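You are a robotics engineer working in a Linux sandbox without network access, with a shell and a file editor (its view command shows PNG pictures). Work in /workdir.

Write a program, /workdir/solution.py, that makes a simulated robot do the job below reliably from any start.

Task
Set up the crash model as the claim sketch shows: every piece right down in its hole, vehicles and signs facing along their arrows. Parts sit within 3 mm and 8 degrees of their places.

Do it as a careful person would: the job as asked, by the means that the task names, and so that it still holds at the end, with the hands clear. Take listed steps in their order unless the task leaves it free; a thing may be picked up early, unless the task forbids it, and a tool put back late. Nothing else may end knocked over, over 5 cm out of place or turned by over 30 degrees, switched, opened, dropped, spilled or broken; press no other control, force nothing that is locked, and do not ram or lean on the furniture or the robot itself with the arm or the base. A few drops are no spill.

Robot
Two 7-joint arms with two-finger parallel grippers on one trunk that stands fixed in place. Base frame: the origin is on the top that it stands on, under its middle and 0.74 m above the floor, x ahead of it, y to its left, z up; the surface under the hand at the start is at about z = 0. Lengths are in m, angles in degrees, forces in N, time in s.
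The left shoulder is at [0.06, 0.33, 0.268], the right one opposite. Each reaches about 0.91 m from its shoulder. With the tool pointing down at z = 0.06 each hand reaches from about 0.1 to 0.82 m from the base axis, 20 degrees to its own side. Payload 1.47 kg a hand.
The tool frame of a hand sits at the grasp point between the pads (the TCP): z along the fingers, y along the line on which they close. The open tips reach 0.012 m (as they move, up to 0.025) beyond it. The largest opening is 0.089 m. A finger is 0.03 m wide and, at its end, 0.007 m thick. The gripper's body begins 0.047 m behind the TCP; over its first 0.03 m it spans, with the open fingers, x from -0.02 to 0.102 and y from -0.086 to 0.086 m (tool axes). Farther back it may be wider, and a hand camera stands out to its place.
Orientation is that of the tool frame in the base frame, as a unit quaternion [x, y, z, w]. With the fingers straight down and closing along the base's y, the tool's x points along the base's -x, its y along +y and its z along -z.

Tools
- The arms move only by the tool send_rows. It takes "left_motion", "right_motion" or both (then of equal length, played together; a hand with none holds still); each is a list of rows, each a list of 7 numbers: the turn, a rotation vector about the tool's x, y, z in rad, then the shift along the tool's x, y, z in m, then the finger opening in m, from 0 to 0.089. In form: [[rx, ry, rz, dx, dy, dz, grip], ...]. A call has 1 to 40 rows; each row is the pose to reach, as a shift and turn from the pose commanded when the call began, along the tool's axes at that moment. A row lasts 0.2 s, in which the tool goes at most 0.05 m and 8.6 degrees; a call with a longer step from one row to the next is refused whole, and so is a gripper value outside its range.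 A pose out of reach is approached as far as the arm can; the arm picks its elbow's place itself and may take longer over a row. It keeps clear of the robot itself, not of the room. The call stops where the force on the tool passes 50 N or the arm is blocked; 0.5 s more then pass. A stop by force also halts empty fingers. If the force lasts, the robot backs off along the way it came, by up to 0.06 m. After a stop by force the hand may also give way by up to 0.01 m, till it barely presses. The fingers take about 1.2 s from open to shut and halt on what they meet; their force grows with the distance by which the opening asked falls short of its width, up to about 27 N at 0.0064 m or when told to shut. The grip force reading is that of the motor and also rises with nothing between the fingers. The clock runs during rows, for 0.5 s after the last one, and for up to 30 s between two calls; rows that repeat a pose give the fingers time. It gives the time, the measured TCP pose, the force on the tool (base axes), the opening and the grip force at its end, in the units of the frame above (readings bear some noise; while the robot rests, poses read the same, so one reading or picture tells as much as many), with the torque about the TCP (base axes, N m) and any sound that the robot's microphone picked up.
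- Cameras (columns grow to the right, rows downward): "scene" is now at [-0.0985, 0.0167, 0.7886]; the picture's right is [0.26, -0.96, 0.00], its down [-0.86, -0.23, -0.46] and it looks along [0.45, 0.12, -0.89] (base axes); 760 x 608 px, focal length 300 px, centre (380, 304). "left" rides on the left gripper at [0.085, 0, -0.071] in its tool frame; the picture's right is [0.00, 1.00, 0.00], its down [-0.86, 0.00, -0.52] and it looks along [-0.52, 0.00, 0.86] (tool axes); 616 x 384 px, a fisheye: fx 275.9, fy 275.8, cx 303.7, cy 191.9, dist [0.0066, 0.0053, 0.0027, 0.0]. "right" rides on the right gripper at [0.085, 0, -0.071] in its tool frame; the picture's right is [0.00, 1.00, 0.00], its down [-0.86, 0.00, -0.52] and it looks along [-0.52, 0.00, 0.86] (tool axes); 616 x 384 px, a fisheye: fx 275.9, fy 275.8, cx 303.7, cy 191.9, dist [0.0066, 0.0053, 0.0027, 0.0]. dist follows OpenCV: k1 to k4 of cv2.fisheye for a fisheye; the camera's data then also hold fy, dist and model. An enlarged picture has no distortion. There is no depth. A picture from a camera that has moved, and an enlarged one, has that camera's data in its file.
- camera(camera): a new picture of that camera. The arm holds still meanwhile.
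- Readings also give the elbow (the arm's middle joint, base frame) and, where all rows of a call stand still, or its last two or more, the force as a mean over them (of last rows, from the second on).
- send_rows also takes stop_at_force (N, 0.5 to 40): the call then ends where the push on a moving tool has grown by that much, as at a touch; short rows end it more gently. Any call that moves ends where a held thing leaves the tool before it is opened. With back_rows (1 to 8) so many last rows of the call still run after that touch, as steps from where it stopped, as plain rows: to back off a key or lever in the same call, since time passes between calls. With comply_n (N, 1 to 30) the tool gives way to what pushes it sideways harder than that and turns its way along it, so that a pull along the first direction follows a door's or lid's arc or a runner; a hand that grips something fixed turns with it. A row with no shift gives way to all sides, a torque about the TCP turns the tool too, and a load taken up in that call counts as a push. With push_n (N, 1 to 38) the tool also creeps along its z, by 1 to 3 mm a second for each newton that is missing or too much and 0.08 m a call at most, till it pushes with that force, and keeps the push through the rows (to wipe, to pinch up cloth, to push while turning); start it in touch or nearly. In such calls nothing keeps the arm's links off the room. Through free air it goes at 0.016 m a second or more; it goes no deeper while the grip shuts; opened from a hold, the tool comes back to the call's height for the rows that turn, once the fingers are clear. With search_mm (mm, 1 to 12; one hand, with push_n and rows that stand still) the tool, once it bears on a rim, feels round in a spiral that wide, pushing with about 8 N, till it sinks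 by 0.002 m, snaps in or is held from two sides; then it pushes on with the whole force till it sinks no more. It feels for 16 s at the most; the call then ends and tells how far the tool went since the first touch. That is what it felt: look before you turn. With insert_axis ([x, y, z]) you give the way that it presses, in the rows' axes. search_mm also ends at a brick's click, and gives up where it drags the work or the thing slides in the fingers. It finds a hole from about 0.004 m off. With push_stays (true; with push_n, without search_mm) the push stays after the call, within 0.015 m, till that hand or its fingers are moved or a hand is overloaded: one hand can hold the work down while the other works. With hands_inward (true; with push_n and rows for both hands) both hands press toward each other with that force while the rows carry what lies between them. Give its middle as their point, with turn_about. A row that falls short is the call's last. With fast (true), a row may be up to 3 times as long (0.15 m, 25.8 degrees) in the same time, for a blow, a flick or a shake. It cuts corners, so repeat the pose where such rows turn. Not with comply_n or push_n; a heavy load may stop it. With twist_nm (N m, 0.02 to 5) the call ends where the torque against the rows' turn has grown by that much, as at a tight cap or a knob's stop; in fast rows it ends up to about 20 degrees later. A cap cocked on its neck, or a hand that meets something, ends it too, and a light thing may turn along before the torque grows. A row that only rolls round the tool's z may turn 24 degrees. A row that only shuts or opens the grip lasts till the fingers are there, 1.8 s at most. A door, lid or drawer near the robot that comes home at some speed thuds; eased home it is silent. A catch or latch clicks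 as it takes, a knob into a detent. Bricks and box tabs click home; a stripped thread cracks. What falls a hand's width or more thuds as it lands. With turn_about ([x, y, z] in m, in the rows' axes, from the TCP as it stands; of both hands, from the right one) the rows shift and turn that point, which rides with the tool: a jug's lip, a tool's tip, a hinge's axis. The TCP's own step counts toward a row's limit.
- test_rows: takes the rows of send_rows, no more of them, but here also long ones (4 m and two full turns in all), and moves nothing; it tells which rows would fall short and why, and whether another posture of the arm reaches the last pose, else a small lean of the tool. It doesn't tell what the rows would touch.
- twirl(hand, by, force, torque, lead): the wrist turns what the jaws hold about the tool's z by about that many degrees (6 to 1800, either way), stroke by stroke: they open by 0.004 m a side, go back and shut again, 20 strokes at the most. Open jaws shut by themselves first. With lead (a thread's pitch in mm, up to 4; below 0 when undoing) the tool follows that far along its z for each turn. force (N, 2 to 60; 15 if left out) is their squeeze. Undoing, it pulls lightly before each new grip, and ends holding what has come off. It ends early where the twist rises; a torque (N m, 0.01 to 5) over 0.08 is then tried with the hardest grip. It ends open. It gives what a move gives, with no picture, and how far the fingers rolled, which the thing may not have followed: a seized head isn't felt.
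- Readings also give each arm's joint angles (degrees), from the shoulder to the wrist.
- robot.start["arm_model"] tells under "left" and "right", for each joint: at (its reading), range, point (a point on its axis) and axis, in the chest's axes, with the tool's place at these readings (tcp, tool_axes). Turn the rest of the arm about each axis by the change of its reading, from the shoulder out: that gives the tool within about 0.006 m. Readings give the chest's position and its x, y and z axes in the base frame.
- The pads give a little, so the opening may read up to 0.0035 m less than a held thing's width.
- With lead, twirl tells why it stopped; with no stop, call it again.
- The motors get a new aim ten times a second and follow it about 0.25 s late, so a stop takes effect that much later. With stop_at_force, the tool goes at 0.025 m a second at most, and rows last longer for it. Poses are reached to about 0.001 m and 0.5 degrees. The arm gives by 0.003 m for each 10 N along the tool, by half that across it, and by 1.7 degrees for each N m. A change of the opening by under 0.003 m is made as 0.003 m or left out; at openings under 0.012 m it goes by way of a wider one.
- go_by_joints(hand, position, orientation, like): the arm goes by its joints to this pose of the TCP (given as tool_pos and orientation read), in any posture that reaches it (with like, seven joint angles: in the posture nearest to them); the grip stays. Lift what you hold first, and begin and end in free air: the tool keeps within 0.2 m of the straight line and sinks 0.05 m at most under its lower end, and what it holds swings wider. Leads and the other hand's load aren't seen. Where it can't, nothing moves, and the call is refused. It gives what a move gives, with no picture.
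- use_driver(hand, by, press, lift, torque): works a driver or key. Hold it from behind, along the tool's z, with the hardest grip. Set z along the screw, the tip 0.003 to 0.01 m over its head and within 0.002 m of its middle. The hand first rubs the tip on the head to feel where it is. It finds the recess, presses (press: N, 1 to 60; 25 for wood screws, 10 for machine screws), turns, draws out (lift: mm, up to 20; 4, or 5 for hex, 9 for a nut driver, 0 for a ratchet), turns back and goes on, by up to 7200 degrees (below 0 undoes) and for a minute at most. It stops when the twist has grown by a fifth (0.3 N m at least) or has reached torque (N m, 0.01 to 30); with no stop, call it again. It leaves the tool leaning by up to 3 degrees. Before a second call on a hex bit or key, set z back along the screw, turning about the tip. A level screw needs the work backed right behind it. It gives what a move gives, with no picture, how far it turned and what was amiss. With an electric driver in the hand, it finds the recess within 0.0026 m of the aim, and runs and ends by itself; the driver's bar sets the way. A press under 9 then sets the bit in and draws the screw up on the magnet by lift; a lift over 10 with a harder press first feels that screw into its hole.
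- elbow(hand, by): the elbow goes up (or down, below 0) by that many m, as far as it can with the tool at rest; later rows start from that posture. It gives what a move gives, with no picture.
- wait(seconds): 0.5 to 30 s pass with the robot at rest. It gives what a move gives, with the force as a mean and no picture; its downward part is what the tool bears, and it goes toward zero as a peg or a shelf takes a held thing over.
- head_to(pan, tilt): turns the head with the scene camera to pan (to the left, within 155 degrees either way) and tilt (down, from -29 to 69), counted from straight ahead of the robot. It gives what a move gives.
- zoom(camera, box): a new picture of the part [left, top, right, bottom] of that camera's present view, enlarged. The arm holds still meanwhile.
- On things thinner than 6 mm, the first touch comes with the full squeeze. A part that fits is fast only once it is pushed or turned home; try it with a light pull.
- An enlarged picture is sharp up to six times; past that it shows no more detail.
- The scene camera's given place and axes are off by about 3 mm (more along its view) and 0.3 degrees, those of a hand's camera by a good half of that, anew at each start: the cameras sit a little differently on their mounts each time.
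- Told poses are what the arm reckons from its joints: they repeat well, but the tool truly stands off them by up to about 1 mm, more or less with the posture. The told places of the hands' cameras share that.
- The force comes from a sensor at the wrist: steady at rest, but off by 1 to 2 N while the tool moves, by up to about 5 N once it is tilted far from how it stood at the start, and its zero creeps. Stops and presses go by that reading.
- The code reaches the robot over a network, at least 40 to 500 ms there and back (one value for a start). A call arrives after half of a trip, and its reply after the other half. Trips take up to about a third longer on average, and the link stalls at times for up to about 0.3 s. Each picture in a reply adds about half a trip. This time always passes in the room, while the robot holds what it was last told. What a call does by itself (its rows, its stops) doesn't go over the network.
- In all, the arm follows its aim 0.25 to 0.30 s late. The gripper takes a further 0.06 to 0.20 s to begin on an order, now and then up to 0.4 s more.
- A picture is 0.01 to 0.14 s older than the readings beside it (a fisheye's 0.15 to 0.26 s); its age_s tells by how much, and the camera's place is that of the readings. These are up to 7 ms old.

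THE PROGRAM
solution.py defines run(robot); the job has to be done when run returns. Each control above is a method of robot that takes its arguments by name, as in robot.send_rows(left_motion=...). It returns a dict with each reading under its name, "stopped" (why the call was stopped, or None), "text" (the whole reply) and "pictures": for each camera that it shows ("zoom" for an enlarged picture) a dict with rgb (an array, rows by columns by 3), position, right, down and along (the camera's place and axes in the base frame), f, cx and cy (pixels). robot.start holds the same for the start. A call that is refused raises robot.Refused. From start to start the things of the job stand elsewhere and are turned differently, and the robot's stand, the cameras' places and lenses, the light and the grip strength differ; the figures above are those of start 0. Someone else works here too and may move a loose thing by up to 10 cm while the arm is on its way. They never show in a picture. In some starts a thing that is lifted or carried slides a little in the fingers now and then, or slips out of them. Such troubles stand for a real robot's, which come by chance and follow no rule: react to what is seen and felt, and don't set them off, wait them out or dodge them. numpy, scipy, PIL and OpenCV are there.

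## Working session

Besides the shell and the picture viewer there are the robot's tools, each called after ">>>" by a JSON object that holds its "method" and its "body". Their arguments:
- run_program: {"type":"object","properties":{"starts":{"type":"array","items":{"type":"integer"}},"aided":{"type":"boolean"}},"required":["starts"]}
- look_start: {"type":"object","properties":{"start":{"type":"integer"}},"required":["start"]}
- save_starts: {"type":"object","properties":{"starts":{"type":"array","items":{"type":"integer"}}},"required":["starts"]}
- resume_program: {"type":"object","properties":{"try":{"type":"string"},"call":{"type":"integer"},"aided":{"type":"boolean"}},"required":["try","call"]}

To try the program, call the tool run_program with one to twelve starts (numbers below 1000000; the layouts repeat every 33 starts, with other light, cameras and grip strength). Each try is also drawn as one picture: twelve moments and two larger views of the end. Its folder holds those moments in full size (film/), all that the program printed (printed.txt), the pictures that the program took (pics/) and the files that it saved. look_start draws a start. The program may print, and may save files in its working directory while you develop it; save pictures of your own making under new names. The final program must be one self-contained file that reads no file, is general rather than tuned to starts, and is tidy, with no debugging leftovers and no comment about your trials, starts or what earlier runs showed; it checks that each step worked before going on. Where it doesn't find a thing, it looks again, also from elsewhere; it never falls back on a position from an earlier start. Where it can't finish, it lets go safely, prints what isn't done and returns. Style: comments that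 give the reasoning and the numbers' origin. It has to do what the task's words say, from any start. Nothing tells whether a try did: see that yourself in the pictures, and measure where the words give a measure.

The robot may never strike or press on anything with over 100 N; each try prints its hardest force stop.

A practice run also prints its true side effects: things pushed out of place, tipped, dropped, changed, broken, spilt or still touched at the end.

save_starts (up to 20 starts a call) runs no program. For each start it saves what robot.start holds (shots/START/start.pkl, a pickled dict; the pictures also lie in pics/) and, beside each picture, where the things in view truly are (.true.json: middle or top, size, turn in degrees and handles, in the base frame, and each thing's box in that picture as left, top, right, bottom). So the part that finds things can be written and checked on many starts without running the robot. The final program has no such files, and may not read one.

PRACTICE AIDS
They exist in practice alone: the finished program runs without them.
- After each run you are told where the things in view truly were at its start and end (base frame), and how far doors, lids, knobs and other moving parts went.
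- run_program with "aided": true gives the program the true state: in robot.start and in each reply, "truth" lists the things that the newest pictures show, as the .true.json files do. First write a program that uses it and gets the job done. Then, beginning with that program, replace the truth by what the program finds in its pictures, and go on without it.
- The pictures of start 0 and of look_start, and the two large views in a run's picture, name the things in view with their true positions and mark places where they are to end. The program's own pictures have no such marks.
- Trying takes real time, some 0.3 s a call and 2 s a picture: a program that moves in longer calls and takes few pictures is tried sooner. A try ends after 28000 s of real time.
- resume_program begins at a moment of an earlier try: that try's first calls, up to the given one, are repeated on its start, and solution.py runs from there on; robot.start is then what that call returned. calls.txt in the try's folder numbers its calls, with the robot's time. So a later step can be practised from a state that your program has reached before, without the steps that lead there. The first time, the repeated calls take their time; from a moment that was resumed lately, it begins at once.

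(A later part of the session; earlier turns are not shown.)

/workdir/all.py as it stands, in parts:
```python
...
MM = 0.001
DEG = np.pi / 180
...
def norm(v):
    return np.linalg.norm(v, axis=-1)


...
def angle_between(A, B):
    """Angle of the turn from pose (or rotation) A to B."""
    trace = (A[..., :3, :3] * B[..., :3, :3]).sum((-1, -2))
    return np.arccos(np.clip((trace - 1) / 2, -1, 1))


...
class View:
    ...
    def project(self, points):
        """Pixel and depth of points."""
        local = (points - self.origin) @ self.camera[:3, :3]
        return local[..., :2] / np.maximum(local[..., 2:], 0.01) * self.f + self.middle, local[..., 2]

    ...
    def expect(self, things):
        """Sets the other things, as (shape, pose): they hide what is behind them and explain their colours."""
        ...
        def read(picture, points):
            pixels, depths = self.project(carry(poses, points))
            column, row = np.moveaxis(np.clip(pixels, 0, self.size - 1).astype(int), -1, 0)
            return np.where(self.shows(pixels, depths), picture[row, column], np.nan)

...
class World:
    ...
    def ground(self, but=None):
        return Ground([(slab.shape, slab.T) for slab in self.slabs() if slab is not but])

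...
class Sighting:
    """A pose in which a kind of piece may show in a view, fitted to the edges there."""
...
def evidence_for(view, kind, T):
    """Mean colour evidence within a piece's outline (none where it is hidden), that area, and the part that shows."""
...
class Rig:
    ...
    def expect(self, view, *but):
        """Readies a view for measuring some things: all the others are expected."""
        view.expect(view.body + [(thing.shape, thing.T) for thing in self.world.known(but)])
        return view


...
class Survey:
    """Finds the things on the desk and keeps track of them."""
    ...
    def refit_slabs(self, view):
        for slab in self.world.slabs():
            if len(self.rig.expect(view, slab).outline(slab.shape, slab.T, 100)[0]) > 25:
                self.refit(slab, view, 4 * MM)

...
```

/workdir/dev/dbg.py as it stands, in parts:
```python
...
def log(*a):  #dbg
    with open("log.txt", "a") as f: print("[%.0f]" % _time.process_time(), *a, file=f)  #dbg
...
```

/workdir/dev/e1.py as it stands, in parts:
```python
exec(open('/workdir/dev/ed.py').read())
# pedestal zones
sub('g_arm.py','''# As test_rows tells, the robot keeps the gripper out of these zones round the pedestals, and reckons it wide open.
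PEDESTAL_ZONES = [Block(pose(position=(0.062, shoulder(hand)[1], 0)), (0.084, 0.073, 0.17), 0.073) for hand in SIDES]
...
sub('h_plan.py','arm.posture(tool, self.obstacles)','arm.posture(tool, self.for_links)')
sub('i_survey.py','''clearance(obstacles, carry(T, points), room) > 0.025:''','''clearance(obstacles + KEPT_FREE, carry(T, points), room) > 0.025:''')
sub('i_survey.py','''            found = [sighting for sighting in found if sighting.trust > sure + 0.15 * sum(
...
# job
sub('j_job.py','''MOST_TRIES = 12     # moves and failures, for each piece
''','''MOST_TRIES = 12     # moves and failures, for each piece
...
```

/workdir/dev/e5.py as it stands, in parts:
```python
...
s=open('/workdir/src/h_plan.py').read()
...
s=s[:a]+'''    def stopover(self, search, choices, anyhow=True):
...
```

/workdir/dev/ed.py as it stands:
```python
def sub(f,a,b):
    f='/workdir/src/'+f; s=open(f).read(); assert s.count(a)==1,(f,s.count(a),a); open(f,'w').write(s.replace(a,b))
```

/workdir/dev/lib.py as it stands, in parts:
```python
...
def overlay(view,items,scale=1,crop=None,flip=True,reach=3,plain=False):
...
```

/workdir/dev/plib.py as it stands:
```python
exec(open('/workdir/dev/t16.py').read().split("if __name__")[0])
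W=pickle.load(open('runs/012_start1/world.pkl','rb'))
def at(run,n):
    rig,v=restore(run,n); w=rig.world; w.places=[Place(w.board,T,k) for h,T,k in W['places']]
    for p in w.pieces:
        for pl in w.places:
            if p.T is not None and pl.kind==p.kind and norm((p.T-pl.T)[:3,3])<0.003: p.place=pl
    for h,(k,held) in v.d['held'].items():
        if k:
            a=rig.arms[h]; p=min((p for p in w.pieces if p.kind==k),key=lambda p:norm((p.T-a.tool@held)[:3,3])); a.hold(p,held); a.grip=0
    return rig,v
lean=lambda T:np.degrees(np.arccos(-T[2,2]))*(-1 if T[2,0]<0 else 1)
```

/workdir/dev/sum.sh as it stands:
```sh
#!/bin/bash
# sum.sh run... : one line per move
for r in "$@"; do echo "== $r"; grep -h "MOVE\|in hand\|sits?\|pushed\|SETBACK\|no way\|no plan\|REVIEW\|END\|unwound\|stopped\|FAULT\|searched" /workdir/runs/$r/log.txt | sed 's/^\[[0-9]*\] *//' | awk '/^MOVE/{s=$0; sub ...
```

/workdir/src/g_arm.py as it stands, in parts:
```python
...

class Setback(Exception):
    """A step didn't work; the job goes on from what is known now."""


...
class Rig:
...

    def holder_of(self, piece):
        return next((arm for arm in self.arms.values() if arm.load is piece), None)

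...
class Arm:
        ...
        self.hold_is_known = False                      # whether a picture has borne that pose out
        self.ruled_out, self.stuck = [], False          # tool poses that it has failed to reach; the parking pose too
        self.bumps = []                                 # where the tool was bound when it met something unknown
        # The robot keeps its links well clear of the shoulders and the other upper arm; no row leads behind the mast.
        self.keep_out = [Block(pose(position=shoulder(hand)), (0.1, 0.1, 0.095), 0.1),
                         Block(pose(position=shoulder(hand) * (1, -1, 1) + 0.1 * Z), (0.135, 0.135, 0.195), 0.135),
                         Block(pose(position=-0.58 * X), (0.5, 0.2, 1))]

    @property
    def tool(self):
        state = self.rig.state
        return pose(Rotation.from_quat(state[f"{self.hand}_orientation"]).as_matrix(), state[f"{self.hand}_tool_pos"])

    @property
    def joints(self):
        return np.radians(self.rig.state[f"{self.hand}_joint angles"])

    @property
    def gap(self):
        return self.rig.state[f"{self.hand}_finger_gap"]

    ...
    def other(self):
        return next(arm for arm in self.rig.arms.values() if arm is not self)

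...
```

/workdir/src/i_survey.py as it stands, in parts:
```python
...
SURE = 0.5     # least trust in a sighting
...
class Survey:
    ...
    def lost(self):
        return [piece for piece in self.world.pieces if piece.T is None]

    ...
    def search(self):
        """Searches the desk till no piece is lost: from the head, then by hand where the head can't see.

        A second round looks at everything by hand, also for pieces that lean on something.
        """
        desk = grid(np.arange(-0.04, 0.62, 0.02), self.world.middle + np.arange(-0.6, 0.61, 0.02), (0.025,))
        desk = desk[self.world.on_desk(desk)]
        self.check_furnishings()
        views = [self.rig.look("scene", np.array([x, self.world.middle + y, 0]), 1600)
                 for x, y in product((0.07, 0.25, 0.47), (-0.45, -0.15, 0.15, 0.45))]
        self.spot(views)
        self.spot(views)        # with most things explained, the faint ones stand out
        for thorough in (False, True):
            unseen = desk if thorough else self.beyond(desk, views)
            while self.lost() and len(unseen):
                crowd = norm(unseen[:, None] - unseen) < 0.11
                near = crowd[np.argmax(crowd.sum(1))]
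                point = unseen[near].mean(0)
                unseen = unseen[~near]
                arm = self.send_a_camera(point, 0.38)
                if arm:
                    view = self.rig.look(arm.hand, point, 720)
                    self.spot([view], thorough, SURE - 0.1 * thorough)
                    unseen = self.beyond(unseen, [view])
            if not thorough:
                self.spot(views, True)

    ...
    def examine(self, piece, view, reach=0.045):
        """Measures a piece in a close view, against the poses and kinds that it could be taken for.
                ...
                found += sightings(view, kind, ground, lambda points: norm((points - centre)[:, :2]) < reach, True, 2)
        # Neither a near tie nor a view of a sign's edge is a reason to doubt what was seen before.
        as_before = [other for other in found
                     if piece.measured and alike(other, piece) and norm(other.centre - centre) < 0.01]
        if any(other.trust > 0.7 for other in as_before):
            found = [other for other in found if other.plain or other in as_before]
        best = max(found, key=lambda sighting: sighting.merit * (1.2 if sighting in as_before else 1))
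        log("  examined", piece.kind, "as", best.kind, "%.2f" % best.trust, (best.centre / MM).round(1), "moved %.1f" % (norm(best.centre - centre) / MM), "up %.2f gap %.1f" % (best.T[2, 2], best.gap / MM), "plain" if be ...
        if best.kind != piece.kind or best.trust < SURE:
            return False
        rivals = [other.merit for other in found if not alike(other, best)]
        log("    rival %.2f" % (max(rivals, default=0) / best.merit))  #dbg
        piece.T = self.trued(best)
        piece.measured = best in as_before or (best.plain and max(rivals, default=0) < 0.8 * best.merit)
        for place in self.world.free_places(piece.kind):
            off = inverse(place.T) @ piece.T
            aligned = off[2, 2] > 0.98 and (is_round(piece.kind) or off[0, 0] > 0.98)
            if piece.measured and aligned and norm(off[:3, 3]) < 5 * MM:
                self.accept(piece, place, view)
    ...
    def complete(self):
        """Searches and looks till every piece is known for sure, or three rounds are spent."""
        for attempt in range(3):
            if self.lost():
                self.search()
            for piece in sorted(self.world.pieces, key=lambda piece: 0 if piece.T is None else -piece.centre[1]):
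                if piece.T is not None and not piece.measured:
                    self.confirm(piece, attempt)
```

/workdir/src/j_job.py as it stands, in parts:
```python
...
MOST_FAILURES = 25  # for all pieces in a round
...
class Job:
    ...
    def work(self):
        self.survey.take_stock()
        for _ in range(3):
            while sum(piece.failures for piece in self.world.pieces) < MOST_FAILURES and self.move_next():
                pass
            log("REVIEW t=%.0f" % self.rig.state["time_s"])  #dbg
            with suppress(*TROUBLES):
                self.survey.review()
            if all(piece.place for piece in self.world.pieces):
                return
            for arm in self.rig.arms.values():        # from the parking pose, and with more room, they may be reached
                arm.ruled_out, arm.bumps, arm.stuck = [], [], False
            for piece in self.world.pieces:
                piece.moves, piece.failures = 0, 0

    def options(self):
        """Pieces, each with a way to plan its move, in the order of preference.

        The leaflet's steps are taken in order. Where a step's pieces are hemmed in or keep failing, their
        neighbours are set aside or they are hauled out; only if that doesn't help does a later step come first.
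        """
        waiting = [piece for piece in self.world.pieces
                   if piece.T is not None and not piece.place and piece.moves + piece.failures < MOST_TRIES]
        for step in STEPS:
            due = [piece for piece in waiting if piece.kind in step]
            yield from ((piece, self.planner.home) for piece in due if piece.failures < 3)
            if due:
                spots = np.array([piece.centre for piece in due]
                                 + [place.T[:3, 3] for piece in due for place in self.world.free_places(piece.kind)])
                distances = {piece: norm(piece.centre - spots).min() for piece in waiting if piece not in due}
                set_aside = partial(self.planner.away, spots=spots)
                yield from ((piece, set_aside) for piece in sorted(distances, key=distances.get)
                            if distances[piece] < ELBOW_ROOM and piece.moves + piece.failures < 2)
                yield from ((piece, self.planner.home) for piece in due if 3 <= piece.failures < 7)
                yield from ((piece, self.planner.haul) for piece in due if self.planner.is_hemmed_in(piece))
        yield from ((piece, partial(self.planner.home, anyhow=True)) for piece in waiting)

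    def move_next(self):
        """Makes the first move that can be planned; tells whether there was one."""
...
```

```bash
cd /workdir; bash dev/sum.sh 032_start263 | cut -c1-200 | head -50; grep -a "found car\|examined car" runs/032_start263/log.txt | cut -c1-120 | awk 'NR<=45'; grep -a -c "found car" runs/032_start263/log.txt; grep -a -c picture runs/032_start263/log.txt
```

```text
== 032_start263

car up 1.00 left w24 lean 0/0 cost 3.7 -> OWN t=210: 0.91 [stopped: send_rows stopped in row 13 (left hand): the held thing left ] [SETBACK Setback('the car slipped out') ]
car up -1.00 right w68 lean 60/-30 cost 10.1 -> flat [0. 1. 0.] t=270: 0.85 0.80 [stopped: send_rows stopped in row 6 (right hand): the force on the too]
car up -0.15 left w68 lean -49/50 cost 13.9 -> OWN t=321: [SETBACK Setback('the car is not where it was') ]
car up -0.16 left w68 lean -49/50 cost 14.0 -> OWN t=363: [SETBACK Setback('the car is not where it was') ]
pickup up -0.11 left w36 lean -7/7 cost 4.0 -> flat [ 0.  -1.  -0.1] t=624: 0.83 0.79 [stopped: send_rows stopped in row 6 (left hand): the force on the tool]
pickup up -0.11 left w74 lean 56/-40 cost 12.3 -> OWN t=668: 0.86 0.84 0.87 L-0.0 C0.89
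car up -0.16 left w68 lean -49/50 cost 15.5 -> OWN t=712: [SETBACK Setback('the car is not where it was') ]
car up -0.15 left w68 lean -49/50 cost 15.0 -> OWN t=943: [SETBACK Setback('the car is not where it was') ]
car up -0.16 left w68 lean -49/50 cost 15.9 -> OWN t=1185: [SETBACK Setback('the car is not where it was') ]
van up 0.94 left w26 lean -0/20 cost 7.7 -> OWN t=2260: 0.85 0.83 0.93 L-0.8 C0.90
bus up 0.96 left w24 lean -6/10 cost 2.1 -> OWN t=2312: 0.94 0.87 0.93 L0.9 C0.93
marker up 1.00 left w14 lean -10/-10 cost 3.1 -> OWN t=2361: 0.94 0.84 0.85 L6.3 L5.4 C0.94
hydrant up 1.00 left w15 lean -15/-15 cost 4.3 -> OWN t=2409: 0.88 0.92 0.91 L-0.0 C0.97
barrel up 1.00 left w15 lean -15/-15 cost 3.5 -> OWN t=2452: 0.93 0.91 0.91 L-0.3 C0.90
barrel up 1.00 left w15 lean -10/-10 cost 3.8 -> OWN t=2498: 0.86 0.94 0.94 L-0.4 C0.87
stop sign up 1.00 left w5 lean -10/-10 cost 2.2 -> OWN t=2542: [SETBACK Setback('the stop sign has to be seen from another side') ]
car up -0.15 left w68 lean -39/60 cost 12.6 -> hole t=3155: [SETBACK Setback('the car is not where it was') ] [unwound [-18.  -4.  20. 111.  -5.  73.  93.] [-20.  -4.  22. 111.  -5.]
stop sign up 1.00 left w5 lean -10/-10 cost 2.2 -> OWN t=4322: 0.68 0.77 0.78 L-0.6 C0.89
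stop sign up 1.00 left w5 lean -10/-10 cost 2.5 -> OWN t=4369: 0.87 0.78 0.86 L0.2 C0.88
speed sign up 1.00 left w5 lean -20/-20 cost 2.7 -> OWN t=4408: 0.90 0.87 0.83 L-0.5 C0.87
school sign up 1.00 left w5 lean -20/-20 cost 2.6 -> OWN t=4460: 0.85 0.70 0.74 L0.0 C0.78
tree up 1.00 left w32 lean -10/-10 cost 3.5 -> OWN t=4512: 0.71 0.86 0.87 L0.3 C0.94
tree up 1.00 left w32 lean -19/-20 cost 3.9 -> OWN t=4555: 0.92 0.94 0.95 L1.2 C0.89
lamp up 1.00 left w13 lean -10/-10 cost 3.3 -> OWN t=4595: 0.95 0.81 0.92 L-0.2 C0.95 [REVIEW t=4638] C0.86 [unwound [-24.  -9.  -7.  88.  -1. 101.   3.] [-25.  -9.  -6.  88.  -1.] [REVIEW t=5645] C0.
[76]   found car left 0.83 [224. 606.  16.] up 1.00
[85]   examined car as car 0.86 [223.5 606.1  15.9] moved 0.5 up 1.00 gap -0.1 plain
[116]   examined car as car 0.87 [223.5 605.7  15.7] moved 0.5 up 1.00 gap -0.3 plain
[121]   found car scene 0.76 [314. 233.  36.] up -1.00
[124]   examined car as car 0.88 [313.3 232.5  35.6] moved 1.2 up -1.00 gap -0.6 plain
[127]   examined car as car 0.91 [313.3 232.9  36.7] moved 1.2 up -1.00 gap 0.1 plain
[131]   examined car as car 0.81 [279.9  19.2  32.7] moved 1.7 up -0.15 gap -1.1 plain
[132]   examined car as car 0.38 [280.3  20.1  34.7] moved 2.2 up -0.16 gap -0.1 plain
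[136]   found car scene 0.89 [280.  20.  34.] up -0.15
[138]   examined car as car 0.83 [279.7  19.4  33.7] moved 1.4 up -0.16 gap -0.6 plain
[139]   examined car as car 0.46 [280.2  19.9  34.6] moved 1.2 up -0.16 gap -0.1 plain
[165]   found car left 0.43 [294.   8.  43.] up -0.62
[166]   examined car as car 0.90 [280.1  19.5  34.5] moved 19.7 up -0.16 gap -0.1 plain
[178]   examined car as car 0.41 [279.9  19.8  34.6] moved 0.3 up -0.16 gap -0.1 plain
[197]   found car right 0.63 [286.  12.  53.] up 0.34
[198]   examined car as car 0.88 [280.7  18.6  34.1] moved 21.1 up -0.15 gap -0.1 plain
[200]   examined car as car 0.36 [279.9  20.   34.5] moved 1.7 up -0.16 gap -0.3 plain
[218]   found car left 0.81 [280.  20.  35.] up -0.15
[220]   examined car as car 0.85 [279.8  19.4  33.9] moved 1.0 up -0.16 gap -0.5 plain
[221]   examined car as car 0.32 [279.9  19.9  34.7] moved 0.9 up -0.16 gap -0.1 plain
[277]   found car right 0.44 [287.   7.  50.] up 0.62
[279]   examined car as car 0.36 [275.7  28.9  49.6] moved 24.9 up -0.06 gap -0.1 plain
[410]   found car right 0.55 [288.   7.  55.] up 0.18
[411]   examined car as car 0.90 [279.6  21.   34.3] moved 26.2 up -0.15 gap -0.1 plain
[414]   examined car as car 0.41 [279.8  19.7  34.4] moved 1.3 up -0.16 gap -0.2 plain
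[565]   found car right 0.56 [286.  12.  53.] up 0.28
[567]   examined car as car 0.45 [287.5  15.4  53.5] moved 3.9 up 0.40 gap -0.1 plain
[724]   found car right 0.61 [286.  12.  53.] up 0.29
[726]   examined car as car 0.38 [260.    9.1  43.5] moved 27.9 up 0.81 gap 0.1 plain
10
1185
```

```bash
cd /workdir; grep -a -n "slipped" -A75 runs/032_start263/log.txt | grep -a -v "posture off\|bearings\|still there\|scene t" | cut -c1-150 | head -70; ls runs/032_start263/film
```

```text
183:[116] SETBACK Setback('the car slipped out') 
203-[121]   found car scene 0.76 [314. 233.  36.] up -1.00
206-[121]   picture 56 left t=270
207-[121]     refit board share 0.96 [-0.13 -2.04 -0.02] [-0.44 -0.08 -0.2 ]
208-[124]   examined car as car 0.88 [313.3 232.5  35.6] moved 1.2 up -1.00 gap -0.6 plain
209-[124]     rival 0.65
210-[126] MOVE car up -1.00 right w68 tip [ 0. -2.  4.] lean 60/-30 cost 10.1 -> flat [0. 1. 0.] t=270
214-[126]   picture 57 right t=287
215-[126]     refit board share 0.95 [0.45 0.37 0.31] [ 0.2  -0.23  0.23]
216-[126]     refit holder share 0.91 [ 0.75  0.57 -0.17] [0.58 0.06 0.5 ]
217-[127]   examined car as car 0.91 [313.3 232.9  36.7] moved 1.2 up -1.00 gap 0.1 plain
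218-[127]     rival 0.91
219-[129]   replan car up -1.00 right w8 tip [ -0.  -7. -10.] lean 61/-30 cost 7.7 -> flat [0. 1. 0.]
220-[129]   gripped True gap 8.0 of 8.0 off [ 0.37  0.1  -0.02]
221-[129]   picture 58 right t=302
222-[129]   in hand: share 0.85 moved [ 0.45  0.61 -0.28] [-0.43 -0.97  0.14]
223-[130]   put car up -1.00 right w8 tip [ -1.  -8. -10.] lean 61/-29 cost 4.9 -> flat [0. 1. 0.]
225-[130]   picture 59 right t=309
226-[130]   in hand: share 0.80 moved [-0.03 -0.02 -0.57] [-0.05  0.56  0.03]
227-[130]   stopped: send_rows stopped in row 6 (right hand): the force on the tool changed by as much as was asked; the commanded pose now lies on th
228-[130]   missed by 3.1 mm 0.3 deg [ 12.  40.  45. 106. -15.  73.  34.]
230-[130]   picture 60 right t=321
231-[130]     refit board share 0.98 [ 0.83  0.25 -0.74] [-0.08  0.05  0.02]
232-[130]     refit holder share 0.89 [ 0.18  0.36 -0.31] [-0.14 -0.57  0.28]
233-[131]   examined car as car 0.81 [279.9  19.2  32.7] moved 1.7 up -0.15 gap -1.1 plain
234-[131]     rival 0.83
235-[131] MOVE car up -0.15 left w68 tip [ 0.  0. 12.] lean -49/50 cost 13.9 -> OWN t=321
239-[131]   picture 61 left t=336
240-[131]     refit board share 0.88 [0.54 0.58 0.89] [ 0.01  0.35 -0.42]
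241-[132]   examined car as car 0.38 [280.3  20.1  34.7] moved 2.2 up -0.16 gap -0.1 plain
242-[132] SETBACK Setback('the car is not where it was') 
00_0s.png
01_124s.png
02_327s.png
03_782s.png
04_1202s.png
05_1824s.png
06_2912s.png
07_3580s.png
08_4401s.png
09_5408s.png
10_6647s.png
11_7885s.png
```

```bash
cd /workdir; cat > /tmp/a.py <<'E'
exec(open('/workdir/dev/plib.py').read())
import re
ims=[]
for run,kind in (('032_start263','car'),('029_start178','car'),('031_start203','car'),('031_start203','bus'),('031_start224','barrel'),('031_start223','bus')):
    L=open('runs/%s/log.txt'%run,errors='ignore').read().splitlines(); n=None; c=0
    for i,l in enumerate(L):
        if ' picture ' in l: n=int(l.split()[2])
        if 'the %s is not where'%kind in l and c<3:
            c+=1; rig,v=at(run,n); w=rig.world; p=min((p for p in w.pieces if p.kind==kind and p.T is not None),key=lambda p:norm(v.project(p.centre)[0]-308))
            Survey(rig).refit_slabs(v); rig.expect(v,p); s=Sighting(v,kind,w.ground(),p.T); e=evidence_for(v,kind,s.T)
            print('##',run,n,kind,'measured',p.measured,'trust %.2f share %.2f evid %.2f shown %.2f gap %.1f moved %.1f ang %.1f'%(s.trust,s.share,e[0],e[2],s.gap/MM,norm(s.centre-p.centre)/MM,angle_between(s.T,p.T)/DEG))
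            if c==1 and len(ims)<2: ims.append(overlay(v,[(p.shape,s.T)]))
cv2.imwrite('v/m.png',np.hstack(ims))
E
python /tmp/a.py | grep "##"; grep -a -h -B1 "is not where it was" runs/0{26,27,28,29,31,32}_start*/log.txt | grep -a examined | awk '{for(i=1;i<=NF;i++){if($i=="as")t=$(i+2); if($i=="moved")m=$(i+1)}; print}' | cut -c1-110
```

```text
## 032_start263 61 car measured True trust 0.38 share 0.87 evid -0.41 shown 1.00 gap -0.1 moved 2.2 ang 0.9
## 032_start263 77 car measured True trust 0.46 share 0.89 evid -0.38 shown 1.00 gap -0.1 moved 1.2 ang 0.8
## 032_start263 128 car measured True trust 0.41 share 0.85 evid -0.26 shown 1.00 gap -0.1 moved 0.3 ang 1.1
## 029_start178 57 car measured True trust 0.30 share 0.86 evid -0.46 shown 1.00 gap -0.7 moved 2.3 ang 0.9
## 029_start178 75 car measured True trust 0.35 share 0.85 evid -0.33 shown 1.00 gap -0.4 moved 2.0 ang 0.9
## 029_start178 128 car measured True trust 0.39 share 0.86 evid -0.32 shown 1.00 gap -0.3 moved 2.4 ang 0.8
## 031_start203 40 car measured True trust 0.00 share 0.01 evid -2.29 shown 1.00 gap -0.0 moved 0.8 ang 2.6
## 031_start203 75 bus measured True trust 0.34 share 0.34 evid 1.81 shown 1.00 gap -0.0 moved 0.6 ang 4.2
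## 031_start224 73 barrel measured True trust 0.00 share 0.01 evid -1.96 shown 1.00 gap 0.0 moved 0.5 ang 0.7
## 031_start223 69 bus measured True trust 0.00 share 0.10 evid -1.87 shown 1.00 gap -0.2 moved 8.8 ang 10.7
[186]   examined tree as tree 0.00 [496.3 304.6  34.3] moved 3.8 up 1.00 gap 0.0 plain
[114]   examined pickup as pickup 0.00 [ 448.  -339.3   17.9] moved 0.4 up 1.00 gap -0.0 plain
[117]   examined pickup as pickup 0.00 [ 340.3 -455.3   17.9] moved 0.1 up 1.00 gap -0.0 plain
[120]   examined car as car 0.00 [ 81.2 192.   16.1] moved 4.2 up 1.00 gap -0.1 plain
[601]   examined barrel as barrel 0.00 [ 211.8 -147.6   16.2] moved 0.7 up 1.00 gap -0.0 plain
[231]   examined pickup as pickup 0.00 [  56.2 -195.9   18.5] moved 2.6 up 0.99 gap 0.2 plain
[181]   examined car as car 0.30 [205.2 492.5  30.5] moved 2.3 up -0.15 gap -0.7 plain
[190]   examined car as car 0.36 [205.5 492.4  30.7] moved 2.0 up -0.15 gap -0.4 plain
[221]   examined car as car 0.39 [205.3 492.5  30.8] moved 2.4 up -0.15 gap -0.3 plain
[86]   examined car as car 0.00 [133.3 450.7  16.1] moved 0.8 up 1.00 gap -0.0 plain
[120]   examined bus as bus 0.47 [183.1 559.1  19.7] moved 3.6 up 0.87 gap -0.3 plain
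[115]   examined bus as bus 0.00 [114.1 165.3  17.2] moved 8.8 up -0.26 gap -0.2 plain
[133]   examined barrel as barrel 0.00 [481.9 -92.9  16. ] moved 0.5 up 1.00 gap 0.0 plain
[132]   examined car as car 0.38 [280.3  20.1  34.7] moved 2.2 up -0.16 gap -0.1 plain
[139]   examined car as car 0.46 [280.2  19.9  34.6] moved 1.2 up -0.16 gap -0.1 plain
[178]   examined car as car 0.41 [279.9  19.8  34.6] moved 0.3 up -0.16 gap -0.1 plain
[200]   examined car as car 0.36 [279.9  20.   34.5] moved 1.7 up -0.16 gap -0.3 plain
[221]   examined car as car 0.32 [279.9  19.9  34.7] moved 0.9 up -0.16 gap -0.1 plain
[414]   examined car as car 0.41 [279.8  19.7  34.4] moved 1.3 up -0.16 gap -0.2 plain
```

View /workdir/v/m.png

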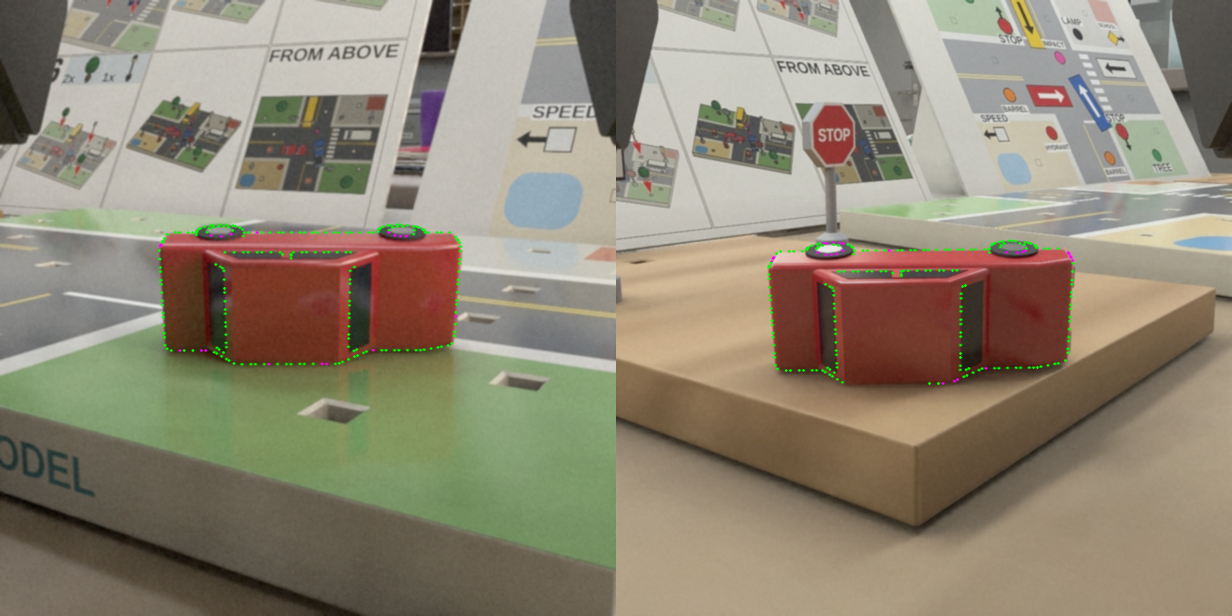

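```bash
cd /workdir; cp -r src src_bak11; cat > /tmp/e.py <<'E'
exec(open('dev/ed.py').read())
sub('i_survey.py','''        if best.kind != piece.kind or best.trust < SURE:
            return False
''','''        if best.trust < SURE:        # shade spoils colours; edges that fit where they did before are proof enough
            best = next((other for other in as_before if other.share > 0.7), None)
        if best is None or best.kind != piece.kind:
            return False
        self.mirages = [(kind, spot) for kind, spot in self.mirages
                        if kind != piece.kind or norm(spot - best.centre) > 0.04]
''')
sub('i_survey.py','''            while self.lost() and len(unseen):''','''            while self.lost() and len(unseen) and not self.rig.overdue:''')
sub('i_survey.py','''            if self.lost():
                self.search()''','''            if self.lost() and not self.rig.overdue:
                self.search()''')
sub('g_arm.py','''class Setback(Exception):''','''TIME_LIMIT = 2000       # s: stock-taking and 15 moves of a minute each, and two thirds as much again for setbacks


class Setback(Exception):''')
sub('g_arm.py','''    def holder_of(self, piece):''','''    @property
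    def overdue(self):
        return self.state["time_s"] > TIME_LIMIT

    def holder_of(self, piece):''')
sub('j_job.py','''            while sum(piece.failures for piece in self.world.pieces) < MOST_FAILURES and self.move_next():
                pass
''','''            while self.may_go_on() and self.move_next():
                pass
''')
sub('j_job.py','''            if all(piece.place for piece in self.world.pieces):
                return
''','''            if self.rig.overdue or all(piece.place for piece in self.world.pieces):
                return
''')
sub('j_job.py','''    def options(self):''','''    def may_go_on(self):
        return not self.rig.overdue and sum(piece.failures for piece in self.world.pieces) < MOST_FAILURES

    def options(self):''')
E
python /tmp/e.py; cat > /tmp/a.py <<'E'
exec(open('/workdir/dev/plib.py').read())
for run,n,kind in (('032_start263',61,'car'),('032_start263',77,'car'),('032_start263',128,'car'),('029_start178',57,'car'),('029_start178',128,'car'),('031_start203',40,'car'),('031_start203',75,'bus'),('031_start224',73,'barrel'),('031_start223',69,'bus')):
    rig,v=at(run,n); w=rig.world; p=min((p for p in w.pieces if p.kind==kind and p.T is not None),key=lambda p:norm(v.project(p.centre)[0]-308))
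    s=Survey(rig); s.mirages=[(kind,p.centre)]; s.refit_slabs(v); print('##',run,n,s.examine(p,v),p.measured,p.centre,len(s.mirages))
E
python dev/build.py; sed -i 's/^TIME_LIMIT = 2000/TIME_LIMIT = 130/' solution.py; (OMP_NUM_THREADS=1 timeout 120 python dev/mock.py w_32 0.0 0 2>&1 | tail -4 > /tmp/m.txt) & OMP_NUM_THREADS=1 python /tmp/a.py | grep "##"; wait; cat /tmp/m.txt; python dev/build.py --final; cp solution.py /tmp/final.py; python /tmp/lint.py; awk 'length>120' solution.py | head; grep -n "dbg\|log(\|open(\|truth\|compare(\|keep(\|describe(" solution.py | head; grep -n "^TIME_LIMIT\|^import\|^from" solution.py
```

```text
2832 lines
## 032_start263 61 True True [0.28  0.02  0.035] 0
## 032_start263 77 True True [0.28  0.02  0.035] 0
## 032_start263 128 True True [0.28  0.02  0.035] 0
## 029_start178 57 True True [0.205 0.492 0.03 ] 0
## 029_start178 128 True True [0.205 0.493 0.031] 0
## 031_start203 40 False True [0.134 0.451 0.015] 1
## 031_start203 75 False True [0.184 0.556 0.02 ] 1
## 031_start224 73 False True [ 0.482 -0.093  0.016] 1
## 031_start223 69 False True [0.113 0.173 0.014] 1
Not in place: pickup, van, bus, marker, hydrant, barrel, barrel, stop sign, stop sign, speed sign, school sign, tree, tree, lamp
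truly placed 1 robot s 144 real s 110
peak MB 492.704
2761 lines
unused def run
attrs never read set()
undefined set()
long fit_edges 33
long read_sketch 33
long pinches 38
long examine 33
long approach 33
long measure_load 34
407:    log = np.log(np.asarray(rgb, np.float32) + 12)
430:    return np.log(np.clip(0.15 + np.vstack([models, 0.85 * around]) / around, 0, 20)).astype(np.float32)
550:        log_rgb, px = np.log(self.rgb + 12), self.f / np.median(self.project(poses[:, :3, 3])[1])
602:        merit = 0.5 * np.log(np.minimum(here, 2.0) + 0.05) + 1.5 * suits - (steps[4:-4] / reach) ** 2
1197:    ratios = np.log(np.array(list(COLOURS.values()))[paint[usable]] / (seen[usable] + 1))
1245:    brightness, plane = np.log(colours[:, 1] + 12), np.column_stack([face[:, 1:], np.ones(len(face))])
1818:            costs = width / 0.015 - 2 * np.log(held[which].mean(1))
10:from contextlib import suppress
11:from functools import cached_property, lru_cache, partial
12:from itertools import chain, islice, product, tee
14:import cv2
15:import numpy as np
16:from scipy.interpolate import RegularGridInterpolator
17:from scipy.ndimage import gaussian_filter, median_filter
18:from scipy.optimize import linear_sum_assignment
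19:from scipy.spatial import ConvexHull
20:from scipy.spatial.transform import Rotation
1337:TIME_LIMIT = 2000       # s: stock-taking and 15 moves of a minute each, and two thirds as much again for setbacks
```

```bash
cd /workdir; cp solution.py dev/solution_033_final.py; pgrep -fa mock.py; free -m | head -2; md5sum solution.py
```

```text
               total        used        free      shared  buff/cache   available
Mem:            3984         370        3292          13         592        3614
46011f539fa1c56f785a765fe9fea5f1  solution.py
```

>>> {"method": "run_program", "body": {"starts": [296,290,277,281,268,294,282]}}

```text
start 296: the program ran to its end; ended at 851 s after 613 calls; force stops 0; side effects: none; picture: runs/033_start296/film.png
truly, at the start (base frame, m): model pickup middle [0.156, -0.152, 0.014], turned 76.0 degrees; model car middle [0.222, 0.606, 0.016], turned -162.0 degrees; model bus middle [0.413, 0.611, 0.022], turned -166.0 degrees; model van middle [0.095, -0.02, 0.019], turned 43.0 degrees; model barrel middle [0.271, 0.539, 0.016], turned -176.0 degrees; model barrel middle [0.292, -0.336, 0.016], turned 2.0 degrees; model hydrant middle [0.43, 0.329, 0.018], turned 111.0 degrees; impact marker middle [0.297, -0.191, 0.04], turned -85.0 degrees; stop sign middle [0.352, -0.129, 0.046], turned -85.0 degrees; stop sign middle [0.375, 0.377, 0.046], turned -90.0 degrees; speed limit sign middle [0.375, 0.487, 0.046], turned -90.0 degrees; school sign middle [0.369, -0.346, 0.039], turned 80.0 degrees; model street lamp middle [0.416, -0.179, 0.05], turned -85.0 degrees; model tree middle [0.213, -0.291, 0.035], turned 179.0 degrees; model tree middle [0.469, 0.431, 0.035], turned 151.0 degrees; leaflet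 middle [0.618, 0.337, 0.133], turned -87.0 degrees
truly, at the end (base frame, m): model pickup middle [0.32, 0.087, 0.029], turned 15.0 degrees; model car middle [0.328, 0.16, 0.027], turned -90.0 degrees; model bus middle [0.438, 0.142, 0.033], turned 180.0 degrees; model van middle [0.372, -0.005, 0.031], turned 91.0 degrees; model barrel middle [0.245, 0.098, 0.027], turned 0.0 degrees; model barrel middle [0.328, 0.23, 0.027], turned -90.0 degrees; model hydrant middle [0.28, 0.186, 0.029], turned -179.0 degrees; impact marker middle [0.382, 0.108, 0.042], turned -90.0 degrees; stop sign middle [0.28, 0.048, 0.048], turned -91.0 degrees; stop sign middle [0.42, 0.186, 0.048], turned 91.0 degrees; speed limit sign middle [0.28, 0.27, 0.048], turned -179.0 degrees; school sign middle [0.42, -0.03, 0.05], turned 1.0 degrees; model street lamp middle [0.42, 0.048, 0.052], turned 180.0 degrees; model tree middle [0.455, 0.23, 0.046], turned 180.0 degrees; model tree middle [0.245, -0.005, 0.046], turned 90.0 degrees; candy bowl middle [0.5, -0.74, 0.183], turned 0.0 degrees
The model is set up.

start 290: the program ran to its end; ended at 931 s after 621 calls; force stops 0; side effects: none; picture: runs/033_start290/film.png
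truly, at the start (base frame, m): model pickup middle [0.136, 0.037, 0.018], turned 99.0 degrees; model car middle [0.177, 0.444, 0.016], turned 95.0 degrees; model bus middle [0.083, 0.223, 0.022], turned 140.0 degrees; model van middle [0.07, -0.105, 0.019], turned -46.0 degrees; model barrel middle [0.15, 0.278, 0.016], turned -68.0 degrees; model barrel middle [0.482, -0.096, 0.016], turned -143.0 degrees; model hydrant middle [0.492, 0.406, 0.018], turned 37.0 degrees; impact marker middle [0.308, -0.24, 0.04], turned -91.0 degrees; stop sign middle [0.369, -0.185, 0.046], turned -91.0 degrees; stop sign middle [0.375, 0.377, 0.046], turned -90.0 degrees; speed limit sign middle [0.375, 0.487, 0.046], turned -90.0 degrees; school sign middle [0.389, -0.376, 0.005], turned 180.0 degrees; model street lamp middle [0.428, -0.241, 0.05], turned -91.0 degrees; model tree middle [0.496, -0.153, 0.035], turned 92.0 degrees; model tree middle [0.312, 0.578, 0.035], turned -133.0 degrees; claim sketch middle [0.628, -0.105, 0.133], turned -89.0 degrees
truly, at the end (base frame, m): model pickup middle [0.32, 0.087, 0.029], turned 15.0 degrees; model car middle [0.328, 0.16, 0.027], turned -90.0 degrees; model bus middle [0.438, 0.142, 0.033], turned -180.0 degrees; model van middle [0.372, -0.005, 0.031], turned 90.0 degrees; model barrel middle [0.328, 0.23, 0.027], turned 180.0 degrees; model barrel middle [0.245, 0.098, 0.027], turned 90.0 degrees; model hydrant middle [0.28, 0.186, 0.029], turned -89.0 degrees; impact marker middle [0.382, 0.108, 0.042], turned -90.0 degrees; stop sign middle [0.28, 0.048, 0.048], turned -89.0 degrees; stop sign middle [0.42, 0.186, 0.048], turned 90.0 degrees; speed limit sign middle [0.28, 0.27, 0.048], turned 180.0 degrees; school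 sign middle [0.42, -0.03, 0.05], turned 1.0 degrees; model street lamp middle [0.42, 0.048, 0.052], turned 180.0 degrees; model tree middle [0.455, 0.23, 0.046], turned 2.0 degrees; model tree middle [0.245, -0.005, 0.046], turned 90.0 degrees; candy bowl middle [0.5, -0.74, 0.183], turned 0.0 degrees
The model is set up.

start 277: the program ran to its end; ended at 946 s after 620 calls; force stops 0; side effects: none; picture: runs/033_start277/film.png
truly, at the start (base frame, m): model pickup middle [0.367, -0.316, 0.014], turned 68.0 degrees; model car middle [0.142, 0.487, 0.014], turned -82.0 degrees; model bus middle [0.333, 0.603, 0.022], turned -66.0 degrees; model van middle [0.13, -0.215, 0.019], turned 86.0 degrees; model barrel middle [0.469, 0.499, 0.016], turned -167.0 degrees; model barrel middle [0.093, -0.139, 0.016], turned 60.0 degrees; model hydrant middle [0.118, 0.151, 0.018], turned 17.0 degrees; impact marker middle [0.324, -0.184, 0.04], turned -92.0 degrees; stop sign middle [0.387, -0.13, 0.046], turned -92.0 degrees; stop sign middle [0.349, 0.41, 0.046], turned -81.0 degrees; speed limit sign middle [0.331, 0.518, 0.046], turned -81.0 degrees; school sign middle [0.51, -0.354, 0.039], turned 89.0 degrees; model street lamp middle [0.444, -0.187, 0.05], turned -92.0 degrees; model tree middle [0.488, -0.293, 0.035], turned -32.0 degrees; model tree middle [0.434, 0.492, 0.035], turned -68.0 degrees; model piece holder middle [0.35, -0.18, 0.009], turned -92.0 degrees
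truly, at the end (base frame, m): model pickup middle [0.32, 0.087, 0.029], turned 15.0 degrees; model car middle [0.328, 0.16, 0.027], turned -90.0 degrees; model bus middle [0.438, 0.142, 0.033], turned 180.0 degrees; model van middle [0.372, -0.005, 0.031], turned 91.0 degrees; model barrel middle [0.328, 0.23, 0.027], turned -1.0 degrees; model barrel middle [0.245, 0.098, 0.027], turned -90.0 degrees; model hydrant middle [0.28, 0.186, 0.029], turned 90.0 degrees; impact marker middle [0.382, 0.108, 0.042], turned 90.0 degrees; stop sign middle [0.42, 0.186, 0.048], turned 89.0 degrees; stop sign middle [0.28, 0.048, 0.048], turned -91.0 degrees; speed limit sign middle [0.28, 0.27, 0.048], turned -180.0 degrees; school sign middle [0.42, -0.03, 0.05], turned 0.0 degrees; model street lamp middle [0.42, 0.048, 0.052], turned -180.0 degrees; model tree middle [0.455, 0.23, 0.046], turned -91.0 degrees; model tree middle [0.245, -0.005, 0.046], turned 180.0 degrees; candy bowl middle [0.5, -0.74, 0.183], turned 0.0 degrees
The model is set up.

start 281: the program ran to its end; ended at 982 s after 632 calls; force stops 0; side effects: none; picture: runs/033_start281/film.png
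truly, at the start (base frame, m): model pickup middle [0.137, -0.504, 0.018], turned -111.0 degrees; model car middle [0.149, -0.106, 0.016], turned -107.0 degrees; model bus middle [0.24, 0.287, 0.022], turned 7.0 degrees; model van middle [0.183, -0.627, 0.019], turned 31.0 degrees; model barrel middle [0.207, 0.095, 0.016], turned 124.0 degrees; model barrel middle [0.352, -0.397, 0.016], turned -96.0 degrees; model hydrant middle [0.184, -0.22, 0.018], turned -158.0 degrees; impact marker middle [0.315, -0.5, 0.04], turned -90.0 degrees; stop sign middle [0.375, -0.443, 0.046], turned -90.0 degrees; stop sign middle [0.419, 0.113, 0.046], turned -92.0 degrees; speed limit sign middle [0.423, 0.223, 0.046], turned -92.0 degrees; school sign middle [0.474, -0.559, 0.039], turned -23.0 degrees; model street lamp middle [0.435, -0.498, 0.05], turned -90.0 degrees; model tree middle [0.447, -0.668, 0.035], turned -125.0 degrees; model tree middle [0.167, 0.02, 0.035], turned -128.0 degrees; leaflet middle [0.627, 0.045, 0.133], turned -91.0 degrees
truly, at the end (base frame, m): model pickup middle [0.32, -0.213, 0.029], turned 15.0 degrees; model car middle [0.328, -0.14, 0.027], turned -91.0 degrees; model bus middle [0.438, -0.158, 0.033], turned 180.0 degrees; model van middle [0.372, -0.305, 0.031], turned 90.0 degrees; model barrel middle [0.245, -0.202, 0.027], turned 179.0 degrees; model barrel middle [0.328, -0.07, 0.027], turned 180.0 degrees; model hydrant middle [0.28, -0.114, 0.029], turned 90.0 degrees; impact marker middle [0.382, -0.192, 0.042], turned 0.0 degrees; stop sign middle [0.42, -0.114, 0.048], turned 89.0 degrees; stop sign middle [0.28, -0.252, 0.048], turned -90.0 degrees; speed limit sign middle [0.28, -0.03, 0.048], turned -180.0 degrees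; school sign middle [0.42, -0.33, 0.05], turned 0.0 degrees; model street lamp middle [0.42, -0.252, 0.052], turned -91.0 degrees; model tree middle [0.245, -0.305, 0.046], turned 179.0 degrees; model tree middle [0.455, -0.07, 0.046], turned -88.0 degrees; claim sketch middle [0.608, -0.452, 0.133], turned -91.0 degrees
Setback: the car didn't come between the pads
Setback: the car is not where it was
The model is set up.

start 268: the program ran to its end; ended at 1248 s after 771 calls; force stops 0; side effects: none; picture: runs/033_start268/film.png
truly, at the start (base frame, m): model pickup middle [0.323, -0.349, 0.019], turned 37.0 degrees; model car middle [0.167, 0.309, 0.016], turned 40.0 degrees; model van middle [0.185, -0.334, 0.021], turned -71.0 degrees; model barrel middle [0.379, 0.552, 0.016], turned -63.0 degrees; model barrel middle [0.074, -0.19, 0.016], turned -165.0 degrees; model hydrant middle [0.083, 0.096, 0.018], turned 149.0 degrees; impact marker middle [0.256, -0.247, 0.04], turned -96.0 degrees; stop sign middle [0.321, -0.196, 0.046], turned -96.0 degrees; stop sign middle [0.339, 0.311, 0.046], turned -90.0 degrees; speed limit sign middle [0.339, 0.421, 0.046], turned -90.0 degrees; school sign middle [0.444, -0.195, 0.039], turned -94.0 degrees; model street lamp middle [0.375, -0.257, 0.05], turned -96.0 degrees; model tree middle [0.104, -0.024, 0.035], turned 154.0 degrees; model tree middle [0.3, 0.464, 0.035], turned 159.0 degrees; crossroads board middle [0.3, 0.07, 0.01], turned -90.0 degrees; leaflet middle [0.568, 0.268, 0.133], turned -90.0 degrees
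truly, at the end (base frame, m): model pickup middle [0.27, 0.037, 0.029], turned 15.0 degrees; model car middle [0.278, 0.11, 0.027], turned -90.0 degrees; model bus middle [0.388, 0.092, 0.033], turned 180.0 degrees; model van middle [0.322, -0.055, 0.031], turned 91.0 degrees; model barrel middle [0.195, 0.048, 0.027], turned -89.0 degrees; model barrel middle [0.278, 0.18, 0.027], turned -180.0 degrees; model hydrant middle [0.23, 0.136, 0.029], turned -180.0 degrees; impact marker middle [0.332, 0.058, 0.042], turned 180.0 degrees; stop sign middle [0.23, -0.002, 0.048], turned -89.0 degrees; stop sign middle [0.37, 0.136, 0.048], turned 90.0 degrees; speed limit sign middle [0.23, 0.22, 0.048], turned -180.0 degrees; school sign middle [0.37, -0.08, 0.05], turned 0.0 degrees; model street lamp middle [0.37, -0.002, 0.052], turned 180.0 degrees; model tree middle [0.405, 0.18, 0.046], turned -89.0 degrees; model tree middle [0.195, -0.055, 0.046], turned 91.0 degrees; lollipop middle [0.451, -0.76, 0.167], turned 0.0 degrees
Setback: there is no grip on the car
Setback: the barrel slipped out
Setback: the stop sign has to be seen from another side
The model is set up.

start 294: the program ran to its end; ended at 1456 s after 860 calls; force stops 0; side effects: none; picture: runs/033_start294/film.png
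truly, at the start (base frame, m): model pickup middle [0.124, -0.233, 0.018], turned -54.0 degrees; model car middle [0.142, 0.276, 0.016], turned 84.0 degrees; model bus middle [0.165, 0.436, 0.014], turned -152.0 degrees; model van middle [0.455, -0.423, 0.014], turned -13.0 degrees; model barrel middle [0.48, 0.316, 0.016], turned 92.0 degrees; model barrel middle [0.37, -0.463, 0.016], turned 2.0 degrees; model hydrant middle [0.489, 0.402, 0.018], turned 10.0 degrees; impact marker middle [0.315, -0.3, 0.04], turned -90.0 degrees; stop sign middle [0.375, -0.243, 0.046], turned -90.0 degrees; stop sign middle [0.375, 0.277, 0.046], turned -90.0 degrees; speed limit sign middle [0.375, 0.387, 0.046], turned -90.0 degrees; school sign middle [0.335, -0.412, 0.039], turned -144.0 degrees; model street lamp middle [0.435, -0.298, 0.05], turned -90.0 degrees; model tree middle [0.483, -0.287, 0.035], turned 87.0 degrees; model tree middle [0.356, 0.494, 0.035], turned -108.0 degrees; claim sketch middle [0.623, -0.227, 0.133], turned -89.0 degrees
truly, at the end (base frame, m): model pickup middle [0.32, -0.013, 0.029], turned 14.0 degrees; model car middle [0.328, 0.06, 0.027], turned -90.0 degrees; model bus middle [0.438, 0.042, 0.033], turned -180.0 degrees; model van middle [0.372, -0.105, 0.031], turned 90.0 degrees; model barrel middle [0.245, -0.002, 0.027], turned 180.0 degrees; model barrel middle [0.328, 0.13, 0.027], turned 0.0 degrees; model hydrant middle [0.28, 0.086, 0.029], turned 180.0 degrees; impact marker middle [0.382, 0.008, 0.042], turned -90.0 degrees; stop sign middle [0.42, 0.086, 0.048], turned 90.0 degrees; stop sign middle [0.28, -0.052, 0.048], turned -91.0 degrees; speed limit sign middle [0.28, 0.17, 0.048], turned 180.0 degrees; school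 sign middle [0.42, -0.13, 0.05], turned 0.0 degrees; model street lamp middle [0.42, -0.052, 0.052], turned 90.0 degrees; model tree middle [0.455, 0.13, 0.046], turned 93.0 degrees; model tree middle [0.245, -0.105, 0.046], turned 179.0 degrees; lollipop middle [0.501, -0.81, 0.167], turned 0.0 degrees
Setback: the bus slipped out
Setback: the bus is not where it was
Setback: the bus slipped out
The model is set up.

start 282: the program ran to its end; ended at 1025 s after 592 calls; force stops 0; side effects: none; picture: runs/033_start282/film.png
truly, at the start (base frame, m): model pickup middle [0.448, -0.075, 0.018], turned 98.0 degrees; model car middle [0.155, 0.512, 0.017], turned 11.0 degrees; model bus middle [0.426, 0.626, 0.014], turned 114.0 degrees; model van middle [0.072, -0.202, 0.019], turned 147.0 degrees; model barrel middle [0.105, -0.066, 0.016], turned -25.0 degrees; model hydrant middle [0.442, 0.565, 0.018], turned -109.0 degrees; impact marker middle [0.265, -0.15, 0.04], turned -90.0 degrees; stop sign middle [0.325, -0.093, 0.046], turned -90.0 degrees; stop sign middle [0.325, 0.427, 0.046], turned -90.0 degrees; speed limit sign middle [0.325, 0.537, 0.046], turned -90.0 degrees; school sign middle [0.262, -0.317, 0.039], turned -54.0 degrees; model street lamp middle [0.385, -0.148, 0.05], turned -90.0 degrees; model tree middle [0.178, -0.283, 0.035], turned 172.0 degrees; leaflet middle [0.579, 0.402, 0.133], turned -92.0 degrees; claim sketch middle [0.586, -0.062, 0.133], turned -89.0 degrees; model piece holder middle [0.29, 0.485, 0.009], turned -90.0 degrees
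truly, at the end (base frame, m): model pickup middle [0.27, 0.137, 0.029], turned 15.0 degrees; model car middle [0.278, 0.21, 0.027], turned -89.0 degrees; model bus middle [0.388, 0.192, 0.033], turned 180.0 degrees; model van middle [0.322, 0.045, 0.031], turned 90.0 degrees; model barrel middle [0.195, 0.148, 0.027], turned -89.0 degrees; model barrel middle [0.278, 0.28, 0.027], turned 0.0 degrees; model hydrant middle [0.23, 0.236, 0.029], turned 89.0 degrees; impact marker middle [0.332, 0.158, 0.042], turned 0.0 degrees; stop sign middle [0.23, 0.098, 0.048], turned -90.0 degrees; stop sign middle [0.37, 0.236, 0.048], turned 89.0 degrees; speed limit sign middle [0.23, 0.32, 0.048], turned -180.0 degrees; school sign middle [0.37, 0.02, 0.05], turned 0.0 degrees; model street lamp middle [0.37, 0.098, 0.052], turned 0.0 degrees; model tree middle [0.195, 0.045, 0.046], turned 92.0 degrees; model tree middle [0.405, 0.28, 0.046], turned 178.0 degrees; candy bowl middle [0.45, -0.69, 0.183], turned 0.0 degrees
The model is set up.
```

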